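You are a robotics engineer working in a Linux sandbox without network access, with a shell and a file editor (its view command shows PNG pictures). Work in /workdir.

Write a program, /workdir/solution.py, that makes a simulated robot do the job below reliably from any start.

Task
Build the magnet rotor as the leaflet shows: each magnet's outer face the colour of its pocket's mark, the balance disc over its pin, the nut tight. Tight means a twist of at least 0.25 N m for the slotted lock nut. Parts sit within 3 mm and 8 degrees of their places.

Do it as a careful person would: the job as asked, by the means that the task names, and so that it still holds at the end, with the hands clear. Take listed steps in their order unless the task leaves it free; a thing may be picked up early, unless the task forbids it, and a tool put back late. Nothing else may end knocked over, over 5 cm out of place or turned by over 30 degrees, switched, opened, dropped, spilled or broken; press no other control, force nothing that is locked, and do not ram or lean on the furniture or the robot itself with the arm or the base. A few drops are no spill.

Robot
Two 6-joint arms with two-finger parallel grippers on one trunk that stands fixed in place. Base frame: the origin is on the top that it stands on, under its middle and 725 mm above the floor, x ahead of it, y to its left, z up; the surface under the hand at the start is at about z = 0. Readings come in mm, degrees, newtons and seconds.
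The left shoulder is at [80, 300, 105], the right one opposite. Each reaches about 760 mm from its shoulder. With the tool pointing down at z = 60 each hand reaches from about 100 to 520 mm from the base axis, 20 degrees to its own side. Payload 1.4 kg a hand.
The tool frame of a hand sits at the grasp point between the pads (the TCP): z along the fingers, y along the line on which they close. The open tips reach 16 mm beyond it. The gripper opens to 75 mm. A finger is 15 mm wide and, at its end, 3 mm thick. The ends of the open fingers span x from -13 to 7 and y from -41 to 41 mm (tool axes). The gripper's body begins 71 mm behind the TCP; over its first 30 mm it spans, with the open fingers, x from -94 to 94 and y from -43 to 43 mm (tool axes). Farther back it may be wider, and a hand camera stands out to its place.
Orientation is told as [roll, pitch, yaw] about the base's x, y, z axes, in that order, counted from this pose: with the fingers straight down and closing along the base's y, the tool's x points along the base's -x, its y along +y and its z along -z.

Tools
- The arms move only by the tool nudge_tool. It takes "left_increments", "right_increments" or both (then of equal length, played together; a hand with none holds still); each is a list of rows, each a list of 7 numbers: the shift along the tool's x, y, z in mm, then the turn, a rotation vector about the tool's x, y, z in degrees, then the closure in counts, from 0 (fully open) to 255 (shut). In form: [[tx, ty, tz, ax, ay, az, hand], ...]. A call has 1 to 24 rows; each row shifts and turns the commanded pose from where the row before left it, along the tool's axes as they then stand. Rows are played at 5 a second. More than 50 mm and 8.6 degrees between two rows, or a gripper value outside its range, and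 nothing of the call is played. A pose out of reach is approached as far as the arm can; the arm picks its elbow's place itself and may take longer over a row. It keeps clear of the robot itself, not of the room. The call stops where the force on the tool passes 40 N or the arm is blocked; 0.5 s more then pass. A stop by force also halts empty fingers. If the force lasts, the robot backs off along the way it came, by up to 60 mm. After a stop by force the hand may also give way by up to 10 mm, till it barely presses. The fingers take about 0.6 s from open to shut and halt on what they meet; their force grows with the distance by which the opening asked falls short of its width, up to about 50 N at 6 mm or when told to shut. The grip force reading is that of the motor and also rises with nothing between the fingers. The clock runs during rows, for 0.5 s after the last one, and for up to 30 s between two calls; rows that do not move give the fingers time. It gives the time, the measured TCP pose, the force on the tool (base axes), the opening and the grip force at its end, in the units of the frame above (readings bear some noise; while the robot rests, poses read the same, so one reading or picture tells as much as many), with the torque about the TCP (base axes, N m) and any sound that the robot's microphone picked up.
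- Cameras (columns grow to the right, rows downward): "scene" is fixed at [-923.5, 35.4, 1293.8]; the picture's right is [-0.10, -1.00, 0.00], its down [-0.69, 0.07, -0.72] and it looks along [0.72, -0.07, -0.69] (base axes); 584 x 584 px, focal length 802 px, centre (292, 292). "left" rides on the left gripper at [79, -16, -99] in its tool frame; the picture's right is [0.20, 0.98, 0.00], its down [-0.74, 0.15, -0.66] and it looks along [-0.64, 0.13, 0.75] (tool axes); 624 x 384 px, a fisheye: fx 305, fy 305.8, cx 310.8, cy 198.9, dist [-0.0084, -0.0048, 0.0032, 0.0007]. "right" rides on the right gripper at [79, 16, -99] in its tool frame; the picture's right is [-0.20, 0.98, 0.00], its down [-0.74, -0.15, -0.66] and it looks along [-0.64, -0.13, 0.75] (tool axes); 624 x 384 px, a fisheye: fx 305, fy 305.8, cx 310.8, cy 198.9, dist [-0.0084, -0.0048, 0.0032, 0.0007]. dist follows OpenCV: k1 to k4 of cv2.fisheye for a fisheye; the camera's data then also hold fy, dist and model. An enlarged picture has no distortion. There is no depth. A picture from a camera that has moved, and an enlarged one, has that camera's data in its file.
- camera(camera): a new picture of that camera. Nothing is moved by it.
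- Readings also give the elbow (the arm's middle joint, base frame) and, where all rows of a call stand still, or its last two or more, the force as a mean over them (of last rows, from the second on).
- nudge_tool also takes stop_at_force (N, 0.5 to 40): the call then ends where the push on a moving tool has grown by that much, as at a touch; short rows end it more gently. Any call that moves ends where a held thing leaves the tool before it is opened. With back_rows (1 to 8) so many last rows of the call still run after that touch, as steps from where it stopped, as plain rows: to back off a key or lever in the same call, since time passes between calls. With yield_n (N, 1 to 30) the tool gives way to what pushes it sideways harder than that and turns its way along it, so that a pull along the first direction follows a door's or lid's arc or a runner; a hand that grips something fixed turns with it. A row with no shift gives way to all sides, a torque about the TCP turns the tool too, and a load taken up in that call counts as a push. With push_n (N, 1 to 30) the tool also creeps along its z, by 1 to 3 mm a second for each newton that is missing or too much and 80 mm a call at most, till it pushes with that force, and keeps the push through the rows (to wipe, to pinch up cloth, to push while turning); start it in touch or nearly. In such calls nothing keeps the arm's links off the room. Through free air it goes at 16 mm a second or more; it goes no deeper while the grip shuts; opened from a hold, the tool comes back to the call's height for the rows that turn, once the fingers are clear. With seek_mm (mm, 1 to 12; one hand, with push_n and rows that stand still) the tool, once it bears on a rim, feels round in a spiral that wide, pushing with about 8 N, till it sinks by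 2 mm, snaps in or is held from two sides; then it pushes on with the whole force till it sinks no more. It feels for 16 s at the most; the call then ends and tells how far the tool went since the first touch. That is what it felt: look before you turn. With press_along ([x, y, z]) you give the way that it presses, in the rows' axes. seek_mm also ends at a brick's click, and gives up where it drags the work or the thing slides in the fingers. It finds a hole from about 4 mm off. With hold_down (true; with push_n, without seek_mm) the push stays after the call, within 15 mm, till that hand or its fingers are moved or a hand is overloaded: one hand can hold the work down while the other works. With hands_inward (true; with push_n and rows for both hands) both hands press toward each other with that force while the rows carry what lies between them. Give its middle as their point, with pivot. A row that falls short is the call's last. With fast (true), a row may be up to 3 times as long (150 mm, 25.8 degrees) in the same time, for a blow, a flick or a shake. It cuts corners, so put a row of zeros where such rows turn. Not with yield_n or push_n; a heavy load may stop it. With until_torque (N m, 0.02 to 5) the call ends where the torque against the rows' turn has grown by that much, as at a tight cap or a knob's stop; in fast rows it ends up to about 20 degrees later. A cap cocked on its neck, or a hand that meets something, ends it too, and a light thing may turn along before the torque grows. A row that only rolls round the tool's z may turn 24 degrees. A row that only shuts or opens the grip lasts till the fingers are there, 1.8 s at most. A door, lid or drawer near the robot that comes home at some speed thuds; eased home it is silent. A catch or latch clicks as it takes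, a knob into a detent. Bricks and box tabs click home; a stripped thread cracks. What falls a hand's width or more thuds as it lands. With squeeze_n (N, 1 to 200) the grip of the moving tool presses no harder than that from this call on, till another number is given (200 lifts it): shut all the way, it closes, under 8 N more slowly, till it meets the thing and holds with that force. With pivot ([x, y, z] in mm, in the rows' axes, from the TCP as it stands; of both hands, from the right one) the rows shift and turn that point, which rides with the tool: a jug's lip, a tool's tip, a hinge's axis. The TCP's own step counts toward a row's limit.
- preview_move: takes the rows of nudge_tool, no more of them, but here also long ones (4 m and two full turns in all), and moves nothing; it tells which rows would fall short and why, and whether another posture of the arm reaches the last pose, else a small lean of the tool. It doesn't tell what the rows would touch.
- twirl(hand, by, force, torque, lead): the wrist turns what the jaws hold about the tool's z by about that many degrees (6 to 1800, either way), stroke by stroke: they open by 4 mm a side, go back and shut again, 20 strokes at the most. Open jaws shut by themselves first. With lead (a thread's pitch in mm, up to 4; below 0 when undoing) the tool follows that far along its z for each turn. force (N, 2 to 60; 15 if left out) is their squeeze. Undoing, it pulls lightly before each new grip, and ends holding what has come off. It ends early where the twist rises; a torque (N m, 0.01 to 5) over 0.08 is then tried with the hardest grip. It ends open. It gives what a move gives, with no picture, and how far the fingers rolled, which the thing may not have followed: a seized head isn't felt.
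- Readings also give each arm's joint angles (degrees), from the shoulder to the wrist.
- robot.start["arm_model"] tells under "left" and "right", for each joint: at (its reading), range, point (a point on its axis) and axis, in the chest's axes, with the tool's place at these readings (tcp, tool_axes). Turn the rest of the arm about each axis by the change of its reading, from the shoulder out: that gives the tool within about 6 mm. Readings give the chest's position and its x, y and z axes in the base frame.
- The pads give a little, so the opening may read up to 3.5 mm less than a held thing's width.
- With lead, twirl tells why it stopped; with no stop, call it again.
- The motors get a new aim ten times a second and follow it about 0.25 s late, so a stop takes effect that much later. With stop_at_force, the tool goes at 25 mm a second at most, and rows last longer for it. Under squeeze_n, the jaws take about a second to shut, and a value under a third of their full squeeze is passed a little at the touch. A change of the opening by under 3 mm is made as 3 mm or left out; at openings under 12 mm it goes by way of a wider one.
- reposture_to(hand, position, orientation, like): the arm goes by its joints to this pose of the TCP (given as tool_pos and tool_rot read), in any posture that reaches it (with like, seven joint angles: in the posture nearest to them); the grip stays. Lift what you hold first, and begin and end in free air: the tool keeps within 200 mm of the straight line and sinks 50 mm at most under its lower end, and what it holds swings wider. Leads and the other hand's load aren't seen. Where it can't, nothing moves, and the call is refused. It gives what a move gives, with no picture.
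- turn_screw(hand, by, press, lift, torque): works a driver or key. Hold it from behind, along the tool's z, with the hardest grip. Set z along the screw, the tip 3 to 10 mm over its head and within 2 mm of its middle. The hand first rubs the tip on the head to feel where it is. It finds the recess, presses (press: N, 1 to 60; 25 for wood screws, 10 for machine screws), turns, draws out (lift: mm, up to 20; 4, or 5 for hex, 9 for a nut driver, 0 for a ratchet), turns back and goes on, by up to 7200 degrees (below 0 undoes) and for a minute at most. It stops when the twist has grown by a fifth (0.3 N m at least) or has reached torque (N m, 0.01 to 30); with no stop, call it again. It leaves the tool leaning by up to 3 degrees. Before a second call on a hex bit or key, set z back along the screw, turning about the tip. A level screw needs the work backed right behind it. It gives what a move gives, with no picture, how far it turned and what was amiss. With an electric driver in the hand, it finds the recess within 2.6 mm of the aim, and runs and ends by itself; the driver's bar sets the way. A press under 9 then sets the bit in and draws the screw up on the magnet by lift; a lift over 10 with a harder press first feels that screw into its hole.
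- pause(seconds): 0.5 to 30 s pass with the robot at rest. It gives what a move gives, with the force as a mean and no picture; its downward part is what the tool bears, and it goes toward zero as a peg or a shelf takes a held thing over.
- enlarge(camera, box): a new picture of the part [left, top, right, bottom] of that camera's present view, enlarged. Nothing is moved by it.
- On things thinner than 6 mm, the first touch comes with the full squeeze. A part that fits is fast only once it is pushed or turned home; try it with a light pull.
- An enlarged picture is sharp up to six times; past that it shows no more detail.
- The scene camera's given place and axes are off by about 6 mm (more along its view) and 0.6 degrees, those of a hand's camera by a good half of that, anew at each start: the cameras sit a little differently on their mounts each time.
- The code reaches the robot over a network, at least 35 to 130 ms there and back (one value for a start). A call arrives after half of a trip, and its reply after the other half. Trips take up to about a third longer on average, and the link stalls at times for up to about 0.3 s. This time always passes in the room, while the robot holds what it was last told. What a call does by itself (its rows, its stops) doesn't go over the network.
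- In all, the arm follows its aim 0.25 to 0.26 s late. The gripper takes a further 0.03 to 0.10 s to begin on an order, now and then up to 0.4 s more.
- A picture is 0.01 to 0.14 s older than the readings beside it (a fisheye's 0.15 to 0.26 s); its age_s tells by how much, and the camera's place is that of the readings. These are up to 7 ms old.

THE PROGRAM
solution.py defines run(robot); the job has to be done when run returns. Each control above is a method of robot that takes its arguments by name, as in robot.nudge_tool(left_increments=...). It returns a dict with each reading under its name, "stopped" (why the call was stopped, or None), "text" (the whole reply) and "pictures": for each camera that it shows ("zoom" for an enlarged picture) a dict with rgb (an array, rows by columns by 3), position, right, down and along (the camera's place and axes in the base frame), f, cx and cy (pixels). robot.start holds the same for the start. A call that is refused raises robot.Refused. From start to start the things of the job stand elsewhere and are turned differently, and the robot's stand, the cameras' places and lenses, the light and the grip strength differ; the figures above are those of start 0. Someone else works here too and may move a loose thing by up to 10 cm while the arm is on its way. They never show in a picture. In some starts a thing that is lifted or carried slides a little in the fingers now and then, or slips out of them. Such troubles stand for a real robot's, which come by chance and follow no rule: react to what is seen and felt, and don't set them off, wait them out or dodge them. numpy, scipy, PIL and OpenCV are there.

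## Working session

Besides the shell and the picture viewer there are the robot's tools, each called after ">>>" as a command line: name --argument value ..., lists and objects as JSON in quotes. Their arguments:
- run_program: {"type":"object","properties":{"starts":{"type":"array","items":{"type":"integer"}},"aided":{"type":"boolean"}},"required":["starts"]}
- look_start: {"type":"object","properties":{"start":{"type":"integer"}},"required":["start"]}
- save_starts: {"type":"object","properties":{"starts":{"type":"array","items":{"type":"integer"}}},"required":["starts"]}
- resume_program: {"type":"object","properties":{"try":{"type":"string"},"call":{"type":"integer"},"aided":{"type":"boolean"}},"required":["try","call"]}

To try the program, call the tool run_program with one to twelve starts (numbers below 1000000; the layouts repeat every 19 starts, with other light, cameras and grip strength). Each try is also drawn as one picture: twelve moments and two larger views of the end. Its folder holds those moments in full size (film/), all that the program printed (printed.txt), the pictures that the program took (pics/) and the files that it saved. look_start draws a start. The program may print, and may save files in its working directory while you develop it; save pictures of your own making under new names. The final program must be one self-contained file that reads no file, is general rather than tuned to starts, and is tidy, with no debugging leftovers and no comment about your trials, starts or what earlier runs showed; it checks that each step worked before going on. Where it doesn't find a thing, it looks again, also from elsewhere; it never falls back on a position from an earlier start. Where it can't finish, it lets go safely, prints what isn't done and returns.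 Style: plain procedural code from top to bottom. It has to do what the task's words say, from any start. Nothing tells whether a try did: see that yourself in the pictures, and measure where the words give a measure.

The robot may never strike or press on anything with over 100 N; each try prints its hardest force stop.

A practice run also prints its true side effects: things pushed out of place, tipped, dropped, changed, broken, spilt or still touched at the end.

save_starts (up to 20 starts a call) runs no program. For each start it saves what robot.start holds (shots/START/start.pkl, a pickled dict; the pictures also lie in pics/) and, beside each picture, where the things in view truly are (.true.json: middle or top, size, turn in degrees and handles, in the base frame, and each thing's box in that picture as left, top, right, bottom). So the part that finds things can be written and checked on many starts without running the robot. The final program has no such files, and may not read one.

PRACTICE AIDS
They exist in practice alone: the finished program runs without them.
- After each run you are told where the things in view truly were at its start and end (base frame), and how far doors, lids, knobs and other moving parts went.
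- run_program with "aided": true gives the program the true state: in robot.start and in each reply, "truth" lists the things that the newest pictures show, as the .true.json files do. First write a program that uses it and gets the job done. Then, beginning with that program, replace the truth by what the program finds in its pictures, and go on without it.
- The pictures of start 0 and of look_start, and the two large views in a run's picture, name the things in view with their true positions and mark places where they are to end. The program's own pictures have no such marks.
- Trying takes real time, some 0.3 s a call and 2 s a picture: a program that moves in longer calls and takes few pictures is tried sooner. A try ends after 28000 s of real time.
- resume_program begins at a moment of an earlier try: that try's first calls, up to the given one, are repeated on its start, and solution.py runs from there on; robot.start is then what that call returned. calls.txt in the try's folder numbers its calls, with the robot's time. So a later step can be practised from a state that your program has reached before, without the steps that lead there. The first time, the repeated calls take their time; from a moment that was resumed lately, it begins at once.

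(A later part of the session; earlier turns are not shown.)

```bash
cd /workdir && cat parts/p3_models.py parts/p4_vision.py
```

```text
# ---------------------------------------------------------------- the parts' shapes
# An edge model has a row for each sample: its point, the edge's direction, the way to its
# inner side, the normal of the face that shows it, and how the colour changes inwards.

RED, BLUE, DARK, BRIGHT, ANY = np.array([[0, 1, 0, 0], [0, 0, 1, 0], [-1, 0, 0, 0], [1, 0, 0, 0], [0, 0, 0, 0]], float)
UP = np.array([0.0, 0.0, 1.0])


def line(a, b, inward, facing, colour, spacing=2.5):
    a, b = np.array(a, float), np.array(b, float)
    count = int(norm(b - a) / spacing + 0.5)
    points = a + np.outer((np.arange(count) + 0.5) / max(count, 1), b - a)
    return np.hstack([points, np.tile(np.r_[(b - a) / norm(b - a), inward, facing, colour], (count, 1))])


def panel(corners, colour):
    """The edges of a flat face whose corners run anticlockwise."""
    corners = np.array(corners, float)
    facing = np.cross(corners[1] - corners[0], corners[2] - corners[1])
    facing /= norm(facing)
    return np.vstack([line(a, b, np.cross(facing, b - a) / norm(b - a), facing, colour)
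                      for a, b in zip(corners, np.roll(corners, -1, 0))])


def circle(radius, z, count, colour=ANY, foot=False):
    """A level circle: the rim of a top face, or the foot of a round wall."""
    out, up = ring(1, 0, count), np.tile(UP, (count, 1))
    sides = [up, out] if foot else [-out, up]
    return np.hstack([ring(radius, z, count), np.cross(up, out), *sides, np.tile(colour, (count, 1))])


def outline(eye, corners, colour=ANY, spacing=2.5):
    """The silhouette of a convex body as seen from the eye."""
    middle = corners.mean(0)
    axes = np.linalg.svd([middle - eye])[2]
    seen = (corners - eye) @ axes.T
    rim = corners[ConvexHull(seen[:, 1:] / seen[:, :1]).vertices]
    lines = []
    for a, b in zip(rim, np.roll(rim, -1, 0)):
        inward = np.cross(eye - a, b - a)
        inward *= np.sign(inward @ (middle - a)) / norm(inward)
        lines.append(line(a, b, inward, (eye - a) / norm(eye - a), colour, spacing))
    return np.vstack(lines)


def placed(edges, T):
    directions = edges[:, 3:12].reshape(-1, 3, 3) @ T[:3, :3].T
    return np.hstack([carry(T, edges[:, :3]), directions.reshape(-1, 9), edges[:, 12:]])


def box(size, bevel=0.0, foot=(0, 0, 0)):
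    signs = np.array(list(itertools.product((-1, 1), repeat=3)))
    corners = np.vstack([signs * (np.array(size) / 2 - bevel * (1 - axis)) for axis in np.eye(3)])
    return np.unique(corners, axis=0) + foot + size[2] / 2 * UP


def drum(radius, bottom, top, count=24):
    return np.vstack([ring(radius, bottom, count), ring(radius, top, count)])


def in_sight(points, eye, bodies, margin):
    """Which points none of these convex bodies, grown by the margin, hides from the eye."""
    clear = np.ones(points.shape[:-1], bool)
    for body in bodies:
        planes = ConvexHull(body).equations
        start = planes[:, :3] @ eye + planes[:, 3] - margin
        rate = (points - eye) @ planes[:, :3].T + 1e-9
        enter = np.where(rate < 0, -start / rate, 0).max(-1)
        clear &= enter >= np.where(rate > 0, -start / rate, 1).min(-1).clip(max=1)
    return clear


def unhidden(edges, eye, bodies, margin):
    return edges[in_sight(edges[:, :3], eye, bodies, margin)]


def finger_edges(width):
    lines = []
    for side in (-1, 1):
        for a, b, inward in (((6, 0, 15.7), (-3.5, 0, 15.7), (0, 0, -1)),
                             ((-6.62, 0, 13), (-19.68, 0, -2), (1, 0, 0)),
                             ((6.7, 1.4, 16), (6.7, 3, 16), (0, 0, -1)),
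                             ((7, 3.08, 13), (7, 6.81, -8), (0, -side, 0))):
            a, b = ((x, side * (width / 2 + out), z) for x, out, z in (a, b))
            lines.append(line(a, b, inward, (0.6, 0, -0.8), DARK, 0.7 if a[2] == 16 else 2.0))
    return np.vstack(lines)


def finger_bodies(width):
    levels = [[(7, 3, 16), (-5, 3, 16), (7, 7, -10), (-27, 6, -10)],
              [(7, 7, -10), (-27, 6, -10), (7, 34, -62), (-72, 30, -62)]]
    return [np.array([(x, side * (width / 2 + t), z) for x, out, z in level for t in (0, out)])
            for level in levels for side in (-1, 1)]


def core_edges(eye):
    parts = [circle(55, -0.6, 60), circle(8.1, SHAFT_TOP, 20)]
    for index in range(8):
        colour = BLUE if index % 2 else RED
        top = panel([(49.56, -8.18, 0), (54.11, -8.18, 0), (54.11, 8.18, 0), (49.56, 8.18, 0)], colour)
        side = panel([(55.3, -7.35, -17.1), (55.3, 7.35, -17.1), (55.3, 7.35, -1.3), (55.3, -7.35, -1.3)], colour)
        parts.append(placed(np.vstack([top, side]), flat((0, 0, 0), 45 * index)))
    return unhidden(np.vstack(parts), eye, [drum(11, 0, SHAFT_TOP - 2, 10)], 0)


def magnet_edges(eye):
    """The silhouette, and the seam where the red half meets the blue one."""
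    edges = outline(eye, box(MAGNET, 0.6), spacing=1.5)
    edges[:, 12:] = np.where(edges[:, :1] > 0, RED, BLUE)
    seams = [line((0, 13 * s, 1), (0, 13 * s, 44), (1, 0, 0), (0, s, 0), (RED - BLUE) / 2, 1.5) for s in (-1, 1)]
    seams += [line((0, -12, z), (0, 12, z), (1, 0, 0), s * UP, (RED - BLUE) / 2, 1.5) for s, z in ((-1, 0), (1, 45))]
    return np.vstack([edges] + seams)


def holder_edges(eye, slots=()):
    """The white block and the magnets that stand in these slots."""
    corners = np.array([(54.7, -59.7, 0), (54.7, 59.7, 0), (-54.7, 59.7, 0), (-54.7, -59.7, 0)])
    parts = [panel(corners + HOLDER_TOP * UP, BRIGHT)[::2]]
    parts += [line(a, b, UP, (a + b) / norm(a + b), ANY, 8) for a, b in zip(corners, np.roll(corners, -1, 0))]
    magnets = [box(MAGNET - 16 * UP, 0.6, slot + 16 * UP) for slot in slots]
    edges = np.vstack(parts + [outline(eye, magnet, ANY, 3) for magnet in magnets])
    return unhidden(edges[(edges[:, 2] < 20) | (edges[:, 2] > 21.5)], eye, magnets, -0.3)


def pin_edges(eye):
    edges = outline(eye, drum(2.5, 0, PIN_TOP, 12) + [PIN_RADIUS, 0, 0], ANY, 0.8)
    return edges[edges[:, 2] > 0.5]


def disc_edges(eye):
    edges = np.vstack([circle(50, PLATE_TOP - 0.2, 80), circle(50, 0.2, 80, foot=True), circle(20.7, HUB_TOP, 36),
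                       circle(21, PLATE_TOP, 36, foot=True), circle(12.5, HUB_TOP, 30)])
    return unhidden(edges, eye, [drum(21, PLATE_TOP, HUB_TOP, 16)], -0.5)


def nut_edges(eye):
    return np.vstack([outline(eye, drum(19, 0.2, NUT_HEIGHT - 0.2, 48), ANY, 2),
                      circle(18.8, NUT_HEIGHT, 40), circle(12.7, NUT_HEIGHT, 40)])


def pocket(index, height=0.0):
    """A magnet over a pocket, in the core's frame, with the colour of the mark outwards; even pockets are red."""
    return flat((0, 0, 0), 45 * index) @ flat((POCKET_RADIUS, 0, height), 180 * (index % 2))


def kind_of(name, edges, hull, blocks, level, period, tilt_error):
    """Blocks are x, y, half sizes, corner radius and top; the period is that of its outline's turn."""
    middle = (hull.max(0) + hull.min(0)) / 2
    return Record(name=name, edges=edges, hull=hull, blocks=blocks, level=level, period=period,
                  tilt_error=tilt_error, middle=middle, radius=norm(hull - middle, axis=1).max())


SLOTS = np.array([[x, y, SLOT_FLOOR] for x in (-24, 24) for y in (-32, 32)])
CORE = kind_of("rotor core", core_edges, np.vstack([drum(55, -18, 0), ring(10, SHAFT_TOP, 6)]),
               [(0, 0, 0, 0, 55, 0), (0, 0, 0, 0, 12, 35), (0, 0, 0, 0, 10, SHAFT_TOP), (0, 0, 0, 0, 92, -82)],
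               CORE_TOP, 90, 0.2)
HOLDER = kind_of("magnet holder", holder_edges, box((110, 120, HOLDER_TOP)), [(0, 0, 55, 60, 0, HOLDER_TOP)], 0.0, 180, 0.4)
BAR = kind_of("magnet", magnet_edges, box(MAGNET), [(0, 0, 4, 13, 0, 45)], 0.0, 360, 2.0)
DISC = kind_of("balance disc", disc_edges, np.vstack([drum(50, 0, PLATE_TOP, 16), ring(21, HUB_TOP, 12)]),
               [(0, 0, 0, 0, 50, PLATE_TOP), (0, 0, 0, 0, 21, HUB_TOP)], 0.0, 0, 0.5)
NUT = kind_of("lock nut", nut_edges, drum(19, 0, NUT_HEIGHT, 12), [(0, 0, 0, 0, 19, NUT_HEIGHT)], 0.0, 0, 2.0)
LEAFLET = kind_of("leaflet", None, np.array([(x, y, z) for x in (-210, 210) for y, z in ((-96, 0), (57, 265), (96, 0))]),
                  [(0, 9.5 * step + 10, 215, 116 - 9.5 * step, 10, 33 * step + 38) for step in range(8)], 0.0, 360, 0.5)


# ---------------------------------------------------------------- seeing

def view_of(picture, pose, bodies=(), warmth=0.0):
    """A picture as brightness, redness, blueness and greenness, with its camera and what is in the way."""
    rgb = np.float32(picture["rgb"] * np.exp([-warmth / 2, 0, warmth / 2]))
    red, green, blue = np.moveaxis(cv2.GaussianBlur(rgb, (0, 0), 1.0), -1, 0)
    features = np.dstack([red + green + blue + 30, 4 * (red - green), 4 * (blue - red), 4 * (2 * green - red - blue)])
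    return Record(rgb=rgb, features=features, pose=pose, bodies=list(bodies),
                  f=np.array([picture["f"], picture.get("fy", picture["f"])]),
                  centre=np.array([picture["cx"], picture["cy"]]) - 0.5, dist=picture.get("dist"))


def pixels(lens, local):
    """Where points in the camera's axes lie in its picture."""
    if lens.dist is None:
        return lens.centre + lens.f * local[..., :2] / np.maximum(local[..., 2:], 1)
    off_axis = norm(local[..., :2], axis=-1, keepdims=True) + 1e-9
    angle = np.arctan2(off_axis, local[..., 2:])
    return lens.centre + lens.f * local[..., :2] / off_axis * angle * np.polyval([*lens.dist[::-1], 1], angle**2)


def project(view, points):
    return pixels(view, (points - view.pose[:3, 3]) @ view.pose[:3, :3])


def inside(view, uv):
    return ((uv > 3) & (uv < np.array(view.features.shape[1::-1]) - 4)).all(-1)


def sample(image, uv):
    grid = np.float32(uv).reshape(-1, uv.shape[-2], 2)
    values = cv2.remap(image, grid[..., 0], grid[..., 1], cv2.INTER_LINEAR, borderMode=cv2.BORDER_REPLICATE)
    return values.reshape(uv.shape[:-1] + image.shape[2:])


def scale_at(view, point):
    """Pixels to a millimetre."""
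    return view.f[0] / max((point - view.pose[:3, 3]) @ view.pose[:3, 2], 30)


def hand_view(arm, picture):
    T = tool(arm)
    bodies = [carry(T, body) for body in finger_bodies(arm.width)]
    if arm.load is not None:
        bodies.append(carry(T @ arm.hold, arm.load.kind.hull))
    return view_of(picture, T @ arm.mount, bodies, arm.warmth)


def close_up(cell, arm, points, margin=0.0):
    """An enlarged picture of these points and what lies round them; None if they are out of sight."""
    points = np.vstack([points + margin * step for step in ring(1, 0, 8)])
    uv = pixels(arm.lens, carry(inv(tool(arm) @ arm.mount), points))
    if inside(arm.lens, uv).mean() < 0.3:
        return None
    size = np.array(arm.lens.features.shape[1::-1])
    low, high = (uv.min(0) - 4).clip(0, size - 24), (uv.max(0) + 4).clip(24, size)
    reply = cell.robot.enlarge(camera=arm.name, box=[int(value) for value in (*low, *high)])
    return hand_view(arm, reply["pictures"]["zoom"])


def behind(view, bodies):
    """The same view with these bodies in the way."""
    return Record(**{**vars(view), "bodies": list(bodies)})


def core_bodies(cell):
    bodies = [drum(55.5, -62, -1, 16), drum(11, 0, SHAFT_TOP, 8)]
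    return [carry(cell.core.pose, body) for body in bodies] if cell.core in cell.things else []


def visible_edges(view, model, T):
    eye = view.pose[:3, 3]
    edges = unhidden(placed(model(carry(inv(T), eye)), T), eye, view.bodies, 0.8)
    sight = eye - edges[:, :3]
    facing = (sight * edges[:, 9:12]).sum(1) > 0.2 * norm(sight, axis=1)
    return placed(edges[facing & inside(view, project(view, edges[:, :3]))], inv(T))


def edge_normals(view, edges):
    """Each edge's place in the picture, and the way across it to its inner side."""
    uv = project(view, edges[:, :3])
    along, inward = (project(view, edges[:, :3] + 0.1 * edges[:, k:k + 3]) - uv for k in (3, 6))
    across = along[:, ::-1] * [-1, 1] / (norm(along, axis=1, keepdims=True) + 1e-9)
    return uv, across * np.sign((inward * across).sum(1, keepdims=True))


def contrast(change, colours, brightness):
    return np.where(colours.any(-1), (change * colours).sum(-1), norm(change, axis=-1)) / (4 * brightness)


def best_match(view, model, poses, shifts, spacing):
    """Of all these poses, each moved by each shift, the one whose edges show the most contrast."""
    reach = max(1.0, 0.6 * spacing * scale_at(view, poses[0][:3, 3]))
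    features = cv2.GaussianBlur(view.features, (0, 0), 0.6 * reach)
    best, most = poses[0], -np.inf
    for T in poses:
        edges = placed(visible_edges(view, model, T), T)
        edges = edges[::1 + len(edges) // 120]
        if len(edges) < 15:
            continue
        across = reach * edge_normals(view, edges)[1]
        uv = project(view, edges[:, :3] + shifts[:, None])
        inner, outer = sample(features, uv + across), sample(features, uv - across)
        steps = contrast(inner - outer, edges[:, 12:], (inner + outer)[..., 0] / 2)
        score = (steps.clip(-0.1, 0.1) * inside(view, uv)).mean(1)
        if score.max() > most:
            best, most = shifted(T, shifts[score.argmax()]), score.max()
    return best


def grid(spacing, *spans):
    axes = [spacing * np.arange(-int(span / spacing), int(span / spacing) + 1) for span in spans]
    return np.stack(np.meshgrid(*axes, indexing="ij"), -1).reshape(-1, len(spans))


def find_edges(view, edges, reach):
    """For each edge the nearest strong step within so many pixels: its place, normal and whether there is one."""
    uv, across = edge_normals(view, edges)
    reach = max(3, int(reach))
    offsets = np.arange(-reach - 1, reach + 2)
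    profile = sample(view.features, uv[:, None] + across[:, None] * offsets[:, None])
    steps = contrast(profile[:, 2:] - profile[:, :-2], edges[:, None, 12:], profile[..., 0].mean(1, keepdims=True))
    rows = np.arange(len(edges))
    peak = (np.minimum(steps, 0.064 + 0.2 * steps) * (1 - 0.5 * (offsets[1:-1] / reach)**2)).argmax(1)
    for _ in range(2):
        peak = peak.clip(1, 2 * reach - 1)
        peak += np.argmax([steps[rows, peak + k] for k in (-1, 0, 1)], axis=0) - 1
    found = (peak > 0) & (peak < 2 * reach)
    peak = peak.clip(1, 2 * reach - 1)
    before, top, after = (steps[rows, peak + k] for k in (-1, 0, 1))
    offset = peak - reach + np.clip(0.5 * (before - after) / np.minimum(before - 2 * top + after, -1e-9), -1, 1)
    return uv + across * offset[:, None], across, found & (top > 0.02)


def fit_edges(view, model, guess, spread, reaches=(3, 2, 1.2, 0.8)):
    """The pose that lays a model on the picture's edges, and the share of its edges that are borne out.

    The spread tells how far each of the six parts of a step may well lead from the guess.
    """
    T, scale, prior = guess, scale_at(view, guess[:3, 3]), np.array(spread, float)**-2
    nudges = [step_pose(0.01 * unit) for unit in np.eye(6)]
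    for reach in reaches:
        edges = visible_edges(view, model, T)
        if len(edges) < 20:
            return guess, 0.0
        seen, across, found = find_edges(view, placed(edges, T), reach * scale)

        def misses(pose):
            return ((seen - project(view, carry(pose, edges[:, :3]))) * across).sum(1) / scale

        for width in (0.5 * reach, 0.5 * reach, 0.3 * reach, 0.3 * reach):
            miss = misses(T)
            slope = np.column_stack([(miss - misses(T @ nudge)) / 0.01 for nudge in nudges])
            weighted = slope.T * found / (1 + (miss / width)**2)**2 / (2 * width)**2
            T = T @ step_pose(np.linalg.solve(weighted @ slope + np.diag(prior),
                                              weighted @ miss - prior * step_between(guess, T)))
    return T, np.mean(found & (abs(misses(T)) < max(0.5, 1 / scale)))


def colours_at(view, points):
    """1 where the picture is red, -1 where it is blue, else 0."""
    values = sample(view.features, project(view, points))
    red, blue = (values[..., channel] / (4 * values[..., 0]) for channel in (1, 2))
    return 1.0 * ((red > 0.09) & (red > -0.7 * blue)) - 1.0 * (blue > 0.09)


def painted(view, T, lowest=1.0):
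    """How well a magnet at T bears out the colours: 1 fully, -1 if they are swapped; None if it is hidden."""
    spots = [line((2 * x, -9, 45), (2 * x, 9, 45), UP, UP, ANY) for x in (-1, 1)]
    for x, y in itertools.product((-1, 1), repeat=2):
        spots.append(line((2 * x, 13 * y, lowest), (2 * x, 13 * y, 44.5), UP, (0, y, 0), ANY, 6))
        spots.append(line((4 * x, 6 * y, lowest), (4 * x, 6 * y, 44.5), UP, (x, 0, 0), ANY, 4))
    spots = visible_edges(view, lambda eye: np.vstack(spots), T)
    if len(spots) < 6:
        return None
    return np.mean(colours_at(view, carry(T, spots[:, :3])) * np.sign(spots[:, 0]))


def hole_turn(view, T):
    """By how much the small hole of a disc at T lies turned from its x axis; None if it doesn't show."""
    angles = np.arange(0, 360, 0.5)
    spots = np.vstack([ring(1.8, PLATE_TOP, 12), ring(4.4, PLATE_TOP, 12)]) + [PIN_RADIUS, 0, 0]
    points = carry(T, spots @ turn(2, -angles))
    uv = project(view, points)
    bodies = view.bodies + [carry(T, drum(21, PLATE_TOP, HUB_TOP))]
    seen = inside(view, uv) & in_sight(points, view.pose[:3, 3], bodies, 0.3)
    values = sample(view.features, uv)
    steps = contrast(values[:, :12] - values[:, 12:], ANY, values[:, 12:, 0])
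    score = np.percentile(steps * seen[:, :12] * seen[:, 12:], 30, axis=1)
    near = abs(wrap(angles - angles[score.argmax()])) < 8
    say('hole', score.max(), score[~near].max(), angles[score.argmax()])
    if score.max() < max(0.04, 2 * score[~near].max()):
        return None
    weights = (score - score.max() / 2).clip(0) * near
    return heading(weights @ ring(1, 0, len(angles)))


# ---------------------------------------------------------------- measuring

def calibrate_camera(cell, arm):
    """Find where the camera truly sits from the outline of the open fingers, and its cast from their grey."""
    T = tool(arm)
    edges = finger_edges(arm.width)
    view = close_up(cell, arm, carry(T, edges[:, :3]), 8)
    view.bodies = []
    shifts = grid(1.0, 10, 10, 7) * [1, 1, 2] @ view.pose[:3, :3].T
    guess = best_match(view, lambda eye: edges, [T], shifts, 1.5)
    seen, quality = fit_edges(view, lambda eye: edges, guess, (9, 9, 9, 0.01, 0.01, 0.01), (2, 1.2, 0.8))
    if quality > 0.7:
        arm.mount = inv(seen) @ T @ arm.mount
        spots = [(x, side * arm.width / 2, z) for x in (-4, 0, 4) for z in (-4, 0, 4, 8) for side in (-1, 1)]
        red, _, blue = sample(view.rgb, project(view, carry(seen, spots))).mean(0)
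        arm.warmth += np.log(red / blue)
    return quality > 0.7


def levelled(T, height):
    return flat([*T[:2, 3], height], heading(T[:3, 0]))


def calibrate_arms(cell):
    """Fit the joints' errors to all that has been seen: things stand level, and the core stays put."""
    side, q, seen, level, tilt_error, core = (np.array([getattr(sighting, name) for sighting in cell.sightings])
                                              for name in ("side", "q", "seen", "level", "tilt_error", "core"))
    error = 0.3 + norm(seen[:, :3, 3], axis=1) / 250

    def placings(errors):
        poses = [true_pose(arm, q, own) for arm, own in zip(cell.arms, errors.reshape(2, 9))]
        return np.where(side[:, None, None], poses[1], poses[0]) @ seen

    def misses(errors):
        T = placings(errors)
        parts = [errors / np.tile([2.0] * 6 + [0.7] * 3, 2), (T[:, 2, 3] - level) / error,
                 np.degrees(T[:, 0, 2]) / tilt_error, np.degrees(T[:, 1, 2]) / tilt_error]
        if core.any():
            middle = np.average(T[core], axis=0, weights=error[core]**-2)
            parts += [((T[core, :2, 3] - middle[:2, 3]) / error[core, None]).ravel(),
                      np.degrees(T[core, :3, 0] @ middle[:3, 1]) / 0.5]
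        return np.concatenate(parts)

    errors = least_squares(misses, np.concatenate([arm.errors for arm in cell.arms]), loss="soft_l1", f_scale=2).x
    cell.arms[0].errors, cell.arms[1].errors = errors.reshape(2, 9)
    for sighting, T in zip(cell.sightings, placings(errors)):
        if sighting.thing.sighting is sighting:
            sighting.thing.pose = levelled(T, sighting.level)
    for thing in cell.things:
        if thing.holder is not None:
            thing.pose = thing.holder.pose @ thing.slot


def new_thing(kind, pose=None, holder=None):
    """A thing that rides on a holder or on the core has its slot there; a handled one may lie anyhow."""
    return Record(kind=kind, pose=pose, holder=holder, slot=None, handled=kind is BAR, sighting=None, view=None)


def note(cell, arm, thing, T):
    """Take in that a thing's view shows it standing at T. Returns that pose by the improved calibration."""
    if thing.handled:
        thing.pose = T
        return T
    kind, seen = thing.kind, inv(tool(arm)) @ T
    thing.sighting = Record(thing=thing, side=cell.arms.index(arm), q=joints(arm, arm.reading), seen=seen,
                            level=kind.level, tilt_error=kind.tilt_error, core=kind is CORE)
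    cell.sightings.append(thing.sighting)
    calibrate_arms(cell)
    change = tool(arm) @ seen @ inv(T)
    thing.view.pose, thing.view.bodies = change @ thing.view.pose, [carry(change, body) for body in thing.view.bodies]
    return change @ T


def all_of(cell, kind):
    return [thing for thing in cell.things if thing.kind is kind]


def riders(cell, holder):
    return [thing for thing in cell.things if thing.holder is holder]


def model_of(cell, thing):
    if thing.kind is not HOLDER:
        return thing.kind.edges
    return lambda eye: holder_edges(eye, [magnet.slot[:3, 3] for magnet in riders(cell, thing)])


def locate(view, thing, model, guesses, span):
    """Fit a thing within a span of one of these poses. Returns its pose and the quality of the fit."""
    spacing = max(2.0, span / 12)
    shifts = np.pad(grid(spacing, span, span), ((0, 0), (0, 1)))
    tilt = 8 if thing.handled else 3
    return fit_edges(view, model, best_match(view, model, guesses, shifts, spacing),
                     (20, 20, 15, tilt, tilt, 10 if thing.kind.period else 0.01), (2 * spacing, 3, 2, 1.2, 0.8))


def measure(cell, arm, thing, span=14.0):
    """The pose of a thing as seen from where the arm is; None if it isn't there."""
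    kind = thing.kind
    points = carry(thing.pose, kind.hull)
    if arm.load is not None:
        points = np.vstack([points, carry(tool(arm) @ arm.hold, arm.load.kind.hull)])
    view = close_up(cell, arm, points, span)
    if view is None:
        return None
    if arm.load is not None:
        measure_load(cell, arm, view)
    hiding = [carry(rider.pose, rider.kind.hull) for rider in riders(cell, thing)] if kind is CORE else core_bodies(cell)
    thing.view = behind(view, view.bodies + hiding)
    guesses = [spun(thing.pose, kind.middle, yaw) for yaw in ((-6, -3, 0, 3, 6) if kind.period else [0])]
    T, quality = locate(thing.view, thing, model_of(cell, thing), guesses, span)
    return note(cell, arm, thing, T) if quality > 0.55 else None


def measure_on_shaft(cell, thing, core):
    """Find the disc or the nut on the shaft in the core's latest view. Tells whether it is there."""
    view, model = cell.core.view, thing.kind.edges
    view = behind(view, view.bodies[:4] + core_bodies(cell))
    yaw = heading((inv(core) @ thing.pose)[:3, 0])
    heights = np.arange(0 if thing.kind is DISC else HUB_TOP, 42, 1.0)
    guess = best_match(view, model, [core @ flat((0, 0, 0), yaw)], np.outer(heights, core[:3, 2]), 1.5)
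    T, quality = fit_edges(view, model, guess, (0.7, 0.7, 4, 2, 2, 0.01))
    slot = inv(core) @ T
    say('on shaft', thing.kind.name, quality, step_between(np.eye(4), slot), _true(thing.kind.name))
    if quality < 0.5 or norm(slot[:2, 3]) > 3:
        return False
    angle = hole_turn(view, T) if thing.kind is DISC else None
    thing.holder, thing.slot = cell.core, flat(slot[2, 3] * UP, yaw + (angle or 0))
    thing.pose = cell.core.pose @ thing.slot
    return True


def viewpoints(cell, arm, thing, nearest=115):
    """Joint readings for looking at a thing, each as unlike those before it as can be."""
    middle = carry(thing.pose, thing.kind.middle)
    for distance in nearest + np.array([0, 55, 125, 205]):
        poses = np.array([frame(middle, leaning(yaw, lean)) @ frame((0, 0, -distance))
                          for yaw in range(0, 360, 20) for lean in (0, 12, 24, 36, 48)])
        q = joints_for(arm, poses[comfort(cell, arm, poses, OPEN) > 15])
        q = q[clearance(cell, arm, q + arm.errors[:6], OPEN) > 25] if len(q) else q
        if len(q) > 3:
            break
    q = q[(abs(q[:, 4]) < 35) & (abs(q[:, 5]) < 95)]
    chosen = [q[norm(q[:, 4:] * [3, 1], axis=1).argmin()]] if len(q) else []
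    while 0 < len(chosen) < min(6, len(q)):
        chosen.append(q[np.min([norm((q - old) * [1, 1, 1, 2, 2, 1], axis=1) for old in chosen], axis=0).argmax()])
    return chosen


def measure_load(cell, arm, view):
    """Refresh how the load sits in the fingers, and note whether it was seen there.

    The pads leave it three ways to slide: along the tool's x and z, and about its y.
    """
    T, hold = tool(arm), arm.gripped

    def model(eye):
        return placed(arm.load.kind.edges(carry(inv(hold), eye)), hold)

    bare = behind(view, view.bodies[:4] + core_bodies(cell))
    seen, quality = fit_edges(bare, model, T, (0.5, 0.1, 0.3, 0.1, 0.6, 0.1))
    step = step_between(T, seen)
    if quality < 0.6 or norm(step[:3]) > 1.5 or norm(step[3:]) > 1.5:
        pad = frame((0, 0, 10))
        poses = [T @ pad @ frame(R=turn(1, pitch)) @ inv(pad) for pitch in range(-24, 25, 3)]
        shifts = (grid(1.0, 10, 0, 10) + [0, 0, 6]) @ T[:3, :3].T
        slid, better = fit_edges(bare, model, best_match(bare, model, poses, shifts, 1.5), (3, 0.1, 3, 0.1, 5, 0.1))
        say('slid?', quality, step, better, step_between(T, slid))
        if better > max(0.5, quality):
            seen, quality = slid, better
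            arm.gripped = inv(T) @ seen @ hold
    arm.load_seen = quality > 0.5
    if arm.load_seen:
        arm.hold = inv(T) @ seen @ hold
        view.bodies[4] = carry(T @ arm.hold, arm.load.kind.hull)
```

```bash
cd /workdir && cat parts/p5_search.py
```

```text
# ---------------------------------------------------------------- searching

CELL = 4.0
BENCH = np.pad(grid(CELL, 420, 640) + [360, 0], ((0, 0), (0, 1))).reshape(211, 321, 3)
LYING = [turn(1, 90), turn(1, -90), turn(0, 90), turn(0, -90)]


def bench_charts(view, height):
    """Two maps of a level plane, 1 for yes, -1 for no and 0 where unseen: unlike the bench; red or blue."""
    points = BENCH + height * UP
    uv = project(view, points)
    seen = inside(view, uv) & in_sight(points, view.pose[:3, 3], view.bodies, 2)
    red, green, blue = np.moveaxis(np.log(sample(cv2.blur(view.rgb, (2, 2)), uv) + 5), -1, 0)
    tint = np.dstack([(red - blue) / 2, green - (red + blue) / 2, green])
    greenish = seen & (tint[..., 1] > 0.09)
    if greenish.sum() < 500:
        return 0.0 * seen, 0.0 * seen
    warmer, greener, lighter = np.moveaxis(tint - np.median(tint[greenish], axis=0), -1, 0)
    unlike = np.maximum(np.hypot(warmer, greener) / 0.04 - 2.5, (-lighter - 0.65) / 0.15).clip(-1, 1)
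    gaudy = np.float32(seen & (abs(warmer) > 0.17) & (greener < -0.2))
    gaudy = cv2.dilate(gaudy, cv2.getStructuringElement(cv2.MORPH_ELLIPSE, (7, 7)))
    return seen * unlike, 2 * cv2.GaussianBlur(gaudy, (0, 0), 1) - 1


def likeness(chart, within, around):
    """For each place on a map, how far it says yes at the points within and no at the points around."""
    kernel = np.zeros((151, 151), np.float32)
    for points, sign in ((within, 1), (around, -1)):
        np.add.at(kernel, tuple(np.round(points[:, :2] / CELL).astype(int).T + 75), sign / len(points) / 2)
    return cv2.filter2D(np.float32(chart), -1, kernel, borderType=cv2.BORDER_CONSTANT)


def rings(*radii):
    return np.vstack([ring(radius, 0, 80) for radius in radii])


def likely_spots(cell, view, thing):
    """The places on the bench that look most like this thing."""
    kind = thing.kind
    if thing.handled:
        view = behind(view, view.bodies + core_bodies(cell) + [
            carry(other.pose, box((18, 36, 52)) if other.kind is BAR else 1.06 * other.kind.hull)
            for other in cell.things if other.kind in (BAR, LEAFLET)])
    if kind is CORE:
        unlike, gaudy = bench_charts(view, CORE_TOP - 4)
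        score = likeness(unlike, rings(25, 48), rings(70, 85)) + likeness(gaudy, rings(53), rings(20, 85)) - 1.1
    elif kind is HOLDER:
        unlike, gaudy = bench_charts(view, 25)
        score = likeness(unlike, rings(25, 50), rings(85, 95)) + likeness(gaudy, rings(40), rings(85)) - 1.1
    elif kind is BAR:
        score = likeness(bench_charts(view, 14)[1], rings(6, 14), rings(50)) - 0.55
    elif kind is DISC:
        score = likeness(bench_charts(view, 4)[0], rings(28, 42), rings(60, 66)) - 0.72 + 0.25 * thing.handled
    else:
        score = likeness(bench_charts(view, 7)[0], rings(14), rings(32, 38)) - 0.75 + 0.25 * thing.handled
    spots = []
    while score.max() > 0 and len(spots) < 3:
        spots.append(BENCH[np.unravel_index(score.argmax(), score.shape)])
        say('spot', kind.name, spots[-1], score.max())
        score[norm(BENCH - spots[-1], axis=-1) < 60] = 0
    return spots


def resting(kind, spot, R):
    """The pose of a thing that rests in this attitude with its middle over a spot."""
    T = frame(spot, R) @ frame(-kind.middle)
    return raised(T, spot[2] - carry(T, kind.hull)[:, 2].min())


def attitudes(thing):
    """The ways in which a thing may stand or lie."""
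    kind = thing.kind
    ways = [turn(2, yaw) for yaw in np.arange(0, kind.period or 1, 10 if kind is BAR else 6)]
    if kind is BAR:
        ways += [turn(2, yaw) @ R for yaw in range(0, 180, 10) for R in LYING]
    elif thing.handled:
        ways += [turn(2, yaw) @ turn(1, tilt) for yaw in range(0, 360, 30) for tilt in (12, 24)]
    return ways


def slot_colours(view, T):
    return [painted(view, T @ flat(slot), 22) for slot in SLOTS]


def read_slots(cell, holder, T):
    """Note which slots of a holder, just seen at T, bear a magnet, and which way round."""
    say('slots', slot_colours(holder.view, T))
    for slot, colour in zip(SLOTS, slot_colours(holder.view, T)):
        known = [magnet for magnet in riders(cell, holder) if apart(magnet.slot, slot) < 1]
        if colour is not None and abs(colour) > 0.6:
            magnet = known[0] if known else new_thing(BAR, holder=holder)
            magnet.slot = flat(slot, 180 * (colour < 0))
            magnet.pose = holder.pose @ magnet.slot
            cell.things += [] if known else [magnet]
        elif colour is not None and abs(colour) < 0.15 and known:
            cell.things.remove(known[0])


def read_pockets(cell, T):
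    """Note which pockets of the core, just seen at T, have a magnet flush in them, the right way round."""
    view = behind(cell.core.view, cell.core.view.bodies + core_bodies(cell)[1:])
    colours = [painted(view, T @ pocket(index, -MAGNET[2]), MAGNET[2]) for index in range(8)]
    say('pockets', [c if c is None else round(float(c), 2) for c in colours])
    cell.filled |= {index for index, colour in enumerate(colours) if colour is not None and colour > 0.6}


def count_magnets(cell):
    """Keep a magnet on the missing list just as long as fewer than eight are accounted for."""
    lost = [thing for thing in cell.missing if thing.kind is BAR]
    complete = len(cell.filled) + len(all_of(cell, BAR)) >= 8
    if complete:
        cell.missing = [thing for thing in cell.missing if thing not in lost]
    elif not cell.missing:
        cell.missing.append(new_thing(BAR, min(all_of(cell, HOLDER), key=lambda holder: len(riders(cell, holder))).pose))


def plausible(cell, thing, view, T):
    """Whether a thing may truly lie as it was fitted."""
    if not thing.handled:
        return abs(T[2, 3] - thing.kind.level) < 45 and T[2, 2] > 0.985
    lowest = carry(T, thing.kind.hull)[:, 2].min()
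    if not -12 < lowest < (CORE_TOP + 25 if apart(T, cell.core.pose) < 75 else 32):
        return False
    if thing.kind is not BAR:
        return True
    taken = [carry(holder.pose, slot + BAR.middle) for holder in all_of(cell, HOLDER) for slot in SLOTS if T[2, 2] > 0.9]
    taken += [carry(other.pose, BAR.middle) for other in all_of(cell, BAR)]
    return (painted(view, T) or 0) > 0.6 and all(norm(carry(T, BAR.middle) - place) > 12 for place in taken)


def identify(cell, arm, thing, spot, span=0.0):
    """Look closely whether a missing thing is at this spot, and take it in if so."""
    kind = thing.kind
    guesses = [resting(kind, spot, R) if thing.handled else frame(spot + kind.level * UP, R) for R in attitudes(thing)]
    span += 12 + kind.radius / 4
    view = close_up(cell, arm, carry(guesses[0], kind.hull), span + 15 * thing.handled + 4)
    if view is None:
        return False
    view = behind(view, view.bodies + core_bodies(cell))
    T, quality = locate(view, thing, kind.edges, guesses, span)
    if kind is HOLDER:
        fits = [(T, quality), locate(view, thing, kind.edges, [T @ flat((0, 0, 0), 90)], 8)]
        colours = [norm([colour or 0 for colour in slot_colours(view, T)]) for T, _ in fits]
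        T, quality = fits[np.argmax(colours)] if max(colours) > 0.8 else (T, 0)
    say('identify', kind.name, quality, T[:3, 3], T[2, :3], _true(kind.name, T[:3, 3]))
    if quality < 0.62 or not plausible(cell, thing, view, T):
        return False
    cell.missing.remove(thing)
    cell.things.append(thing)
    thing.view = view
    read_details(cell, thing, note(cell, arm, thing, T))
    return True


def read_details(cell, thing, T):
    """Read a holder's slots, the core's pockets or the disc's hole. Returns the pose, the disc's with x to the hole."""
    if thing.kind is HOLDER:
        read_slots(cell, thing, T)
    if thing.kind is CORE:
        read_pockets(cell, T)
    spin = flat((0, 0, 0), (hole_turn(thing.view, T) or 0) if thing.kind is DISC else 0)
    thing.pose = thing.pose @ spin
    if thing.sighting is not None:
        thing.sighting.seen = thing.sighting.seen @ spin
    return T @ spin


def look_in_fixtures(cell, arm, thing):
    """See whether a missing thing has come to sit in a slot, in a pocket or on the shaft. Tells whether it has."""
    for base in [cell.core] + (all_of(cell, HOLDER) if thing.kind is BAR else []):
        T = measure(cell, arm, base, 20) if in_view(arm, base) else None
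        if T is not None and thing.kind is BAR:
            read_details(cell, base, T)
            count_magnets(cell)
        elif T is not None and measure_on_shaft(cell, thing, T):
            cell.missing.remove(thing)
            cell.things.append(thing)
        if thing not in cell.missing:
            return True
    return False


def scan(cell, arm):
    """Take a wide picture and follow up whatever in it may be one of the missing things."""
    picture = cell.robot.camera(camera=arm.name)["pictures"][arm.name]
    for thing in list(cell.missing):
        if thing not in cell.missing or thing.handled and look_in_fixtures(cell, arm, thing):
            continue
        for spot in likely_spots(cell, hand_view(arm, picture), thing):
            taken = any(apart(spot, other.pose) < other.kind.radius * 0.8
                        for other in cell.things if other.kind is not LEAFLET)
            if (thing.handled or not taken) and identify(cell, arm, thing, spot):
                break
    return picture


def lookouts(cell, arm, swings):
    """Joint readings high above the bench with the camera looking down."""
    inward = -np.sign(arm.foot[1])
    q = np.array([[inward * swing, *PARKED[1:4], 30 * side, -108 * side] for side in (1, -1) for swing in swings[::side]])
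    return q[clearance(cell, arm, q, OPEN) > 30]


def place_leaflet(cell, chart):
    """Find the leaflet, which the arms must keep clear of, by its lower edge and its two ends."""
    def patch(ys, near, far):
        return np.array([(side * x, y, 0) for y in ys for x in range(near, far, 4) for side in (-1, 1)])

    within = np.vstack([patch((-84, -70), 0, 200), patch(range(-88, -60, 2), 170, 200)])
    around = np.vstack([patch((-108, -122), 0, 200), patch(range(-104, -76, 2), 225, 255)])
    scores = np.array([likeness(chart.clip(-1, 1), within @ turn(2, yaw).T, around @ turn(2, yaw).T)
                       for yaw in range(0, 360, 3)])
    step, *place = np.unravel_index(scores.argmax(), scores.shape)
    cell.things.append(new_thing(LEAFLET, flat(BENCH[tuple(place)], 3 * step)))
    say('leaflet', BENCH[tuple(place)], 3 * step, scores.max())


def survey(cell):
    """Look over the whole bench with both hands, and note where it is bare."""
    shots = []
    for arm in cell.arms:
        for q in lookouts(cell, arm, (0, 35, 70)):
            travel(cell, arm, q, OPEN)
            known = cell.core in cell.things
            shots.append((arm, arm.reading, scan(cell, arm)))
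            if known and in_view(arm, cell.core):
                measure(cell, arm, cell.core, 45)
    chart = np.zeros(BENCH.shape[:2], np.float32)
    for arm, reading, picture in shots:
        unlike = bench_charts(hand_view(Record(**{**vars(arm), "reading": reading}), picture), 0)[0]
        chart += (unlike + unlike.clip(max=0)) / 2
    place_leaflet(cell, chart)
    cell.room = CELL * cv2.distanceTransform(np.uint8(cv2.blur(chart, (5, 5)) < -0.1), cv2.DIST_L2, 5)


def in_view(arm, thing):
    T, points = tool(arm), carry(thing.pose, thing.kind.hull)
    camera = T @ arm.mount
    framed = inside(arm.lens, pixels(arm.lens, carry(inv(camera), points)))
    return np.mean(framed & in_sight(points, camera[:3, 3], [carry(T, body) for body in finger_bodies(arm.width)], 2)) > 0.9


def search_near(cell, thing):
    """Look for a thing round the place where it was last known to be."""
    below = thing.pose[:3, 3] * [1, 1, 0]
    by_core = thing.handled and apart(below, cell.core.pose) < 110
    target = cell.core if by_core else new_thing(thing.kind, flat(below))
    for arm in sorted(cell.arms, key=lambda arm: apart(arm.foot, below)):
        for q in viewpoints(cell, arm, target, 200)[:3]:
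            travel(cell, arm, q, OPEN)
            scan(cell, arm)
            for spot in [below] * thing.handled + [cell.core.pose[:3, 3]] * int(by_core):
                if thing in cell.missing:
                    identify(cell, arm, thing, spot, 40)
            if thing not in cell.missing:
                return


def search(cell):
    """Look for the missing things: first where they were, then everywhere."""
    count_magnets(cell)
    while cell.missing:
        thing = cell.missing[0]
        if thing.pose is not None:
            search_near(cell, thing)
        for swings, arm in itertools.product(((-25, 17, 52), (0, 35, 70)), cell.arms):
            for q in lookouts(cell, arm, swings):
                if thing in cell.missing:
                    travel(cell, arm, q, OPEN)
                    scan(cell, arm)
        if thing in cell.missing:
            raise Trouble(f"the {thing.kind.name} is not to be found")
        count_magnets(cell)
```

```bash
cd /workdir && cat parts/p6_handling.py
```

```text
# ---------------------------------------------------------------- planning grips

END_OVER_END = frame(MAGNET[2] * UP, turn(0, 180))       # takes a magnet into itself


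def grasp_of(kind, yaw, lean):
    """A way to grip a thing: the tool's pose in the thing's frame, and the width of the grip."""
    R = leaning(yaw, lean)
    if kind is BAR:
        depth, width = MAGNET[1::-1] if yaw % 180 else MAGNET[:2]
        pose, underside = frame((MAGNET[2] - 7) * UP, R) @ frame((1, 0, -8)), -turn(2, yaw)[:, 0]
        beyond = (carry(pose, TIP_CORNERS) @ underside).max() + 0.8 - depth / 2
        return Record(pose=shifted(pose, -underside * max(beyond, 0) * (lean <= -40)), width=width, lean=lean)
    pose = frame((0, 0, 0), R) @ frame((-0.75, 0, -10))
    floor = PLATE_TOP if kind is DISC else 0
    pose = raised(pose, floor + 2 - carry(pose, TIP_CORNERS)[:, 2].min())
    return Record(pose=pose, width=42.0 if kind is DISC else 38.0, lean=lean)


def grasps_of(kind):
    """The grips with a lean of -40 and beyond are those for a magnet that lies on its side."""
    if kind is BAR:
        leans = [*range(-30, 51, 5), -40, -45, -50, -60, -75, -90, -105]
        return [grasp_of(kind, yaw, lean) for yaw in range(0, 360, 90) for lean in leans]
    return [grasp_of(kind, yaw, lean) for yaw in range(0, 360, 10) for lean in range(-20, 51, 5)]


def ease(cell, grasps, T, rise, spare=None):
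    """For each arm and each grasp, how easily a thing is gripped at T and lifted; zero if it can't be."""
    poses, widths = T @ np.array([grasp.pose for grasp in grasps]), np.array([grasp.width for grasp in grasps])
    tilts = np.degrees(np.arccos(np.clip(-poses[:, 2, 2], -1, 1)))
    room = np.zeros((2, len(grasps)))
    for (side, arm), width in itertools.product(enumerate(cell.arms), set(widths)):
        tried = (widths == width) & (tilts < 56)
        room[side, tried] = comfort(cell, arm, poses[tried], width + 14, rise, spare)
    return np.where(room > 1, room.clip(max=15) + 16 - 0.3 * tilts, 0)


def frames_of(thing):
    """A lying magnet may be taken by either end."""
    return [thing.pose] + [thing.pose @ END_OVER_END] * int(thing.kind is BAR and thing.pose[2, 2] < 0.7)


def ease_of_taking(cell, grasps, thing):
    return np.max([ease(cell, grasps, T, HOVER, thing) for T in frames_of(thing)], axis=0)


def best_of(cell, scores):
    """The place of the best score; after setbacks chance has a say, so that another way gets tried."""
    scores = np.where(scores > 0, scores + cell.chance.uniform(0, 3 * cell.setbacks, scores.shape), 0)
    return np.unravel_index(scores.argmax(), scores.shape)


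def stages(cell, thing):
    """Poses on the bare bench in which a thing can be set down, nearest first."""
    need = thing.kind.radius + 25
    spots = BENCH[::9, ::9][cell.room[::9, ::9] > need]
    blocks = [[*row[:6], -50, 900] for arm in cell.arms for row in obstacles(cell, arm, thing) if row[6] < 0]
    spots = spots[(gaps(spots + 400 * UP, blocks) > need) & (spots[:, 0] > 120)]
    between = (thing.pose[:3, 3] + cell.core.pose[:3, 3]) / 2
    sides = [np.eye(3)]
    if thing.kind is BAR and thing.pose[2, 2] < 0.7:
        sides += [max(LYING, key=lambda R: R[2] @ T[2, :3]) for T in frames_of(thing)]
    return [resting(thing.kind, spot, turn(2, yaw) @ R) for spot in sorted(spots, key=lambda spot: apart(spot, between))[:60]
            for R in sides for yaw in range(0, 360, 45)]


def choose_stage(cell, thing, grasps, take, give):
    """Where to set a thing down so that the next grip takes it further: the pose, and the ease of getting there."""
    if thing.pose[2, 2] < 0.7:
        give = np.maximum(give, [8 * (grasp.lean in (-45, -50)) for grasp in grasps])
    best, most = None, 0
    for T in stages(cell, thing):
        there = ease(cell, grasps, T, HOVER, thing)
        first = np.minimum(take, there)
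        score = min(first.max(), np.minimum(there, give).max()) + first.max() / 100
        if score > most:
            best, most = (T, first), score
        if most > 0.85 * min(take.max(), give.max(), 28):
            break
    if best is None:
        raise Trouble(f"no arm can handle the {thing.kind.name} where it is")
    return best


def best_stroke(cell, thing, low, high):
    """The arm, the grasp and the range of its yaw for turning a thing on the shaft, between two heights."""
    yaws, strokes, scores = np.arange(0, 720, 5), [], []
    for arm, lean in itertools.product(cell.arms, range(0, 41, 5)):
        grasp = grasp_of(thing.kind, 0, lean)
        poses = cell.core.pose @ frame(low * UP, turn(2, yaws)) @ grasp.pose
        fit = comfort(cell, arm, poses, grasp.width + 14, high - low, thing) > 6
        for first, beyond in np.flatnonzero(np.diff(np.r_[0, fit, 0])).reshape(-1, 2):
            strokes.append(Record(arm=arm, grasp=grasp, low=yaws[first], high=yaws[beyond - 1]))
            scores.append((min(yaws[beyond - 1] - yaws[first], 200) - lean) / 5)
    if max(scores, default=0) < 5:
        raise Trouble(f"no arm can turn the {thing.kind.name}")
    return strokes[best_of(cell, np.array(scores))[0]]


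# ---------------------------------------------------------------- handling

def sight(cell, arm, thing):
    """The pose of a thing on the bench as seen from where the arm is; if it isn't there, it counts as missing."""
    base = thing.holder or thing
    T = measure(cell, arm, base)
    T = measure(cell, arm, base, 35) if T is None else T
    if T is None:
        mislay(cell, base, base.pose)
        raise Trouble(f"the {base.kind.name} is not where it was")
    T = read_details(cell, base, T)
    if thing not in cell.things:
        raise Trouble("the magnet is not in its slot")
    return T if base is thing else T @ thing.slot


def sight_core(cell, arm):
    core = measure(cell, arm, cell.core)
    core = measure(cell, arm, cell.core, 30) if core is None else core
    if core is None:
        raise Trouble("the core is out of sight")
    return core


def sight_on_shaft(cell, arm, thing):
    """The core's pose, with the slot of a thing on its shaft measured anew."""
    core = sight_core(cell, arm)
    if not measure_on_shaft(cell, thing, core):
        mislay(cell, thing, thing.pose)
        raise Trouble(f"the {thing.kind.name} does not show on the shaft")
    return core


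def shut_on(cell, arm, goal, width, name):
    """Go to a pose and shut the fingers there on a thing of this width. Returns by how much the pose was missed."""
    glide(cell, arm, goal, rest=1)
    settle(cell, arm, goal, 1.2)
    off = step_between(goal, tool(arm))
    if norm(off[:3]) < 4:
        set_opening(cell, arm, 0)
    say('grip', off, 'width', arm.width)
    if not -3.5 < arm.width - width < 1.5:
        set_opening(cell, arm, width + 14)
        raise Trouble(f"the fingers did not close on the {name}")
    return off


def grip(cell, arm, thing, grasp, T):
    """Come down on a thing at T and take hold of it."""
    float_to(cell, arm, raised(T @ grasp.pose, 22))
    off = shut_on(cell, arm, T @ grasp.pose, grasp.width, thing.kind.name)
    arm.load, arm.grasp, arm.bare_sag = thing, grasp, arm.sag.copy()
    arm.hold = arm.gripped = frame(-off[:3] * [0.5, 0, 0.7]) @ inv(grasp.pose)
    thing.holder, thing.sighting, thing.handled = None, None, True


def pick(cell, side, thing, grasp):
    """Pick a thing up from the bench or from its holder, and lift it. Returns the arm."""
    arm = cell.arms[side]
    planned = thing.pose = max(frames_of(thing), key=lambda T: ease(cell, [grasp], T, HOVER, thing)[side, 0])
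    say('pick', thing.kind.name, arm.name, planned[:3, 3], 'lean', grasp.lean, 'width', grasp.width)
    travel(cell, arm, joints_for(arm, raised(planned @ grasp.pose, HOVER)), grasp.width + 14)
    T = sight(cell, arm, thing)
    if apart(T, planned) > 20 or norm(step_between(planned, T)[3:]) > 12:
        raise Trouble(f"the {thing.kind.name} lies otherwise than thought")
    grip(cell, arm, thing, grasp, T)
    float_to(cell, arm, raised(T @ grasp.pose, HOVER), 8)
    return arm


def load_offset(arm, T):
    return step_between(T, tool(arm) @ arm.hold)


def on_shaft(cell, T):
    return apart(T, cell.core.pose) < 9 and T[2, 3] < CORE_TOP + SHAFT_TOP - 2


def let_go(cell, arm, rise):
    """Take the pressure off, open the fingers and draw the hand up."""
    glide(cell, arm, tool(arm))
    thing, arm.load, arm.sag = arm.load, None, arm.bare_sag
    thing.pose = tool(arm) @ arm.hold
    if on_shaft(cell, thing.pose):
        thing.holder, thing.slot = cell.core, inv(cell.core.pose) @ thing.pose
    set_opening(cell, arm, arm.grasp.width + 9)
    glide(cell, arm, raised(tool(arm), rise), rest=2)


def put_down(cell, arm, T):
    """Set the load on the bench."""
    thing = arm.load
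    travel(cell, arm, joints_for(arm, raised(T @ inv(arm.hold), 35)))
    measure_load(cell, arm, close_up(cell, arm, carry(tool(arm) @ arm.hold, thing.kind.hull), 14))
    float_to(cell, arm, raised(T @ inv(arm.hold), 14), 8)
    glide(cell, arm, raised(T @ inv(arm.hold), -8), 2.5, rest=1)
    say('put down', load_offset(arm, T), _seen(arm, T))
    let_go(cell, arm, HOVER)
    thing.pose = shifted(T, (thing.pose - T)[:3, 3] * [1, 1, 0])


def fetch(cell, thing, places, rise, costs=0):
    """Get a thing into a hand that can take it to one of these places on the core. Returns the arm and the place.

    Where no single grip will do, the thing is set down on the bench and gripped anew.
    """
    grasps = grasps_of(thing.kind)
    for _ in range(4):
        take = ease_of_taking(cell, grasps, thing)
        give = np.array([ease(cell, grasps, cell.core.pose @ place, rise, thing) for place in places])
        direct = np.minimum(take, give)
        say('fetch', take.max(), give.max(), direct.max())
        if direct.max() > 7:
            number, side, index = best_of(cell, np.where(direct > 7, direct + 20 - np.reshape(costs, (-1, 1, 1)), 0))
            return pick(cell, side, thing, grasps[index]), places[number]
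        stage, scores = choose_stage(cell, thing, grasps, take, give.max(0))
        say('stage', stage[:3, 3], stage[2, :3], scores.max())
        side, index = best_of(cell, scores)
        put_down(cell, pick(cell, side, thing, grasps[index]), stage)
    raise Trouble(f"no grip takes the {thing.kind.name} to the core")


def line_up(cell, arm, place, tolerance):
    """Bring the load by sight to a place in the core's frame. Returns the core's pose as last seen."""
    for _ in range(4):
        core = sight_core(cell, arm)
        off, goal = load_offset(arm, core @ place), core @ place @ inv(arm.hold)
        say('line up', off, step_between(arm.gripped, arm.hold), _seen(arm, place))
        if not within_reach(cell, arm, goal) or arm.load.kind is BAR and not arm.load_seen:
            raise Trouble(f"the {arm.load.kind.name} sits badly in the fingers")
        if norm(off[:2]) < tolerance and abs(off[2]) < 2.5 and norm(off[3:]) < 2:
            break
        if norm(off[:3]) > 3:
            float_to(cell, arm, goal, 6)
        settle(cell, arm, goal, 0.7 * tolerance, arm.hold[:3, 3])
    return core


def enter(cell, arm, mouth, above, tolerance):
    """Take the load to a mouth, given in the core's frame, and lower it in; where it lands on the rim, aim anew."""
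    travel(cell, arm, joints_for(arm, cell.core.pose @ raised(mouth, above) @ inv(arm.hold)))
    aim = np.zeros(3)
    for attempt in range(8):
        core = line_up(cell, arm, mouth @ frame(aim + 3.5 * UP), tolerance)
        glide(cell, arm, core @ mouth @ frame(aim - 12 * UP) @ inv(arm.hold), 3.5, rest=1)
        say('enter', attempt, aim, load_offset(arm, core @ mouth))
        core = sight_core(cell, arm)
        off = load_offset(arm, core @ mouth)
        say('  seen', off, _seen(arm, mouth))
        if off[2] < -6 and norm(off[:2]) < 4:
            return core
        aim[:2] = (0.7 * aim[:2] - 0.6 * off[:2] + cell.chance.normal(0, 0.15 * attempt, 2)).clip(-2, 2)
        glide(cell, arm, raised(tool(arm), 4 - off[2]), 4, rest=1)
    raise Trouble(f"the {arm.load.kind.name} does not go in")


def hand_yaw(stroke, axis):
    middle = (stroke.low + stroke.high) / 2
    return middle + wrap(heading((inv(axis) @ tool(stroke.arm))[:3, 1]) - 90 - middle)


def stroke_pose(stroke, axis, yaw, height=0.0):
    return axis @ flat(height * UP, yaw) @ stroke.grasp.pose


def sweep(cell, stroke, axis, yaw, sink=0.0, pace=8.0, **options):
    """Take the hand round the shaft from where it is to this yaw. Tells whether it got there."""
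    start = hand_yaw(stroke, axis)
    corners = [joints_for(stroke.arm, stroke_pose(stroke, axis, start + share * (yaw - start), -share * sink))
               for share in np.linspace(0, 1, 2 + int(abs(yaw - start) / 7.5))[1:]]
    return swing(cell, stroke.arm, corners, 30.0, pace, **options)


def free_hands(cell):
    """Draw back from whatever is near, and set down what is held."""
    for arm in cell.arms:
        if arm.load is not None and on_shaft(cell, tool(arm) @ arm.hold):
            let_go(cell, arm, 0)
        rises = [rise for rise in (15, 30, 45, 60) if slack(arm, raised(tool(arm), rise)) > 0]
        if rises and tool(arm)[2, 3] < CORE_TOP + SHAFT_TOP + 30:
            glide(cell, arm, raised(tool(arm), max(rises)), rest=1)
        if arm.load is not None:
            arm.load.pose = tool(arm) @ arm.hold
            grasps = [Record(pose=inv(arm.hold), width=arm.grasp.width, lean=0)]
            take = np.array([[20.0 * (other is arm)] for other in cell.arms])
            put_down(cell, arm, choose_stage(cell, arm.load, grasps, take, take)[0])
```

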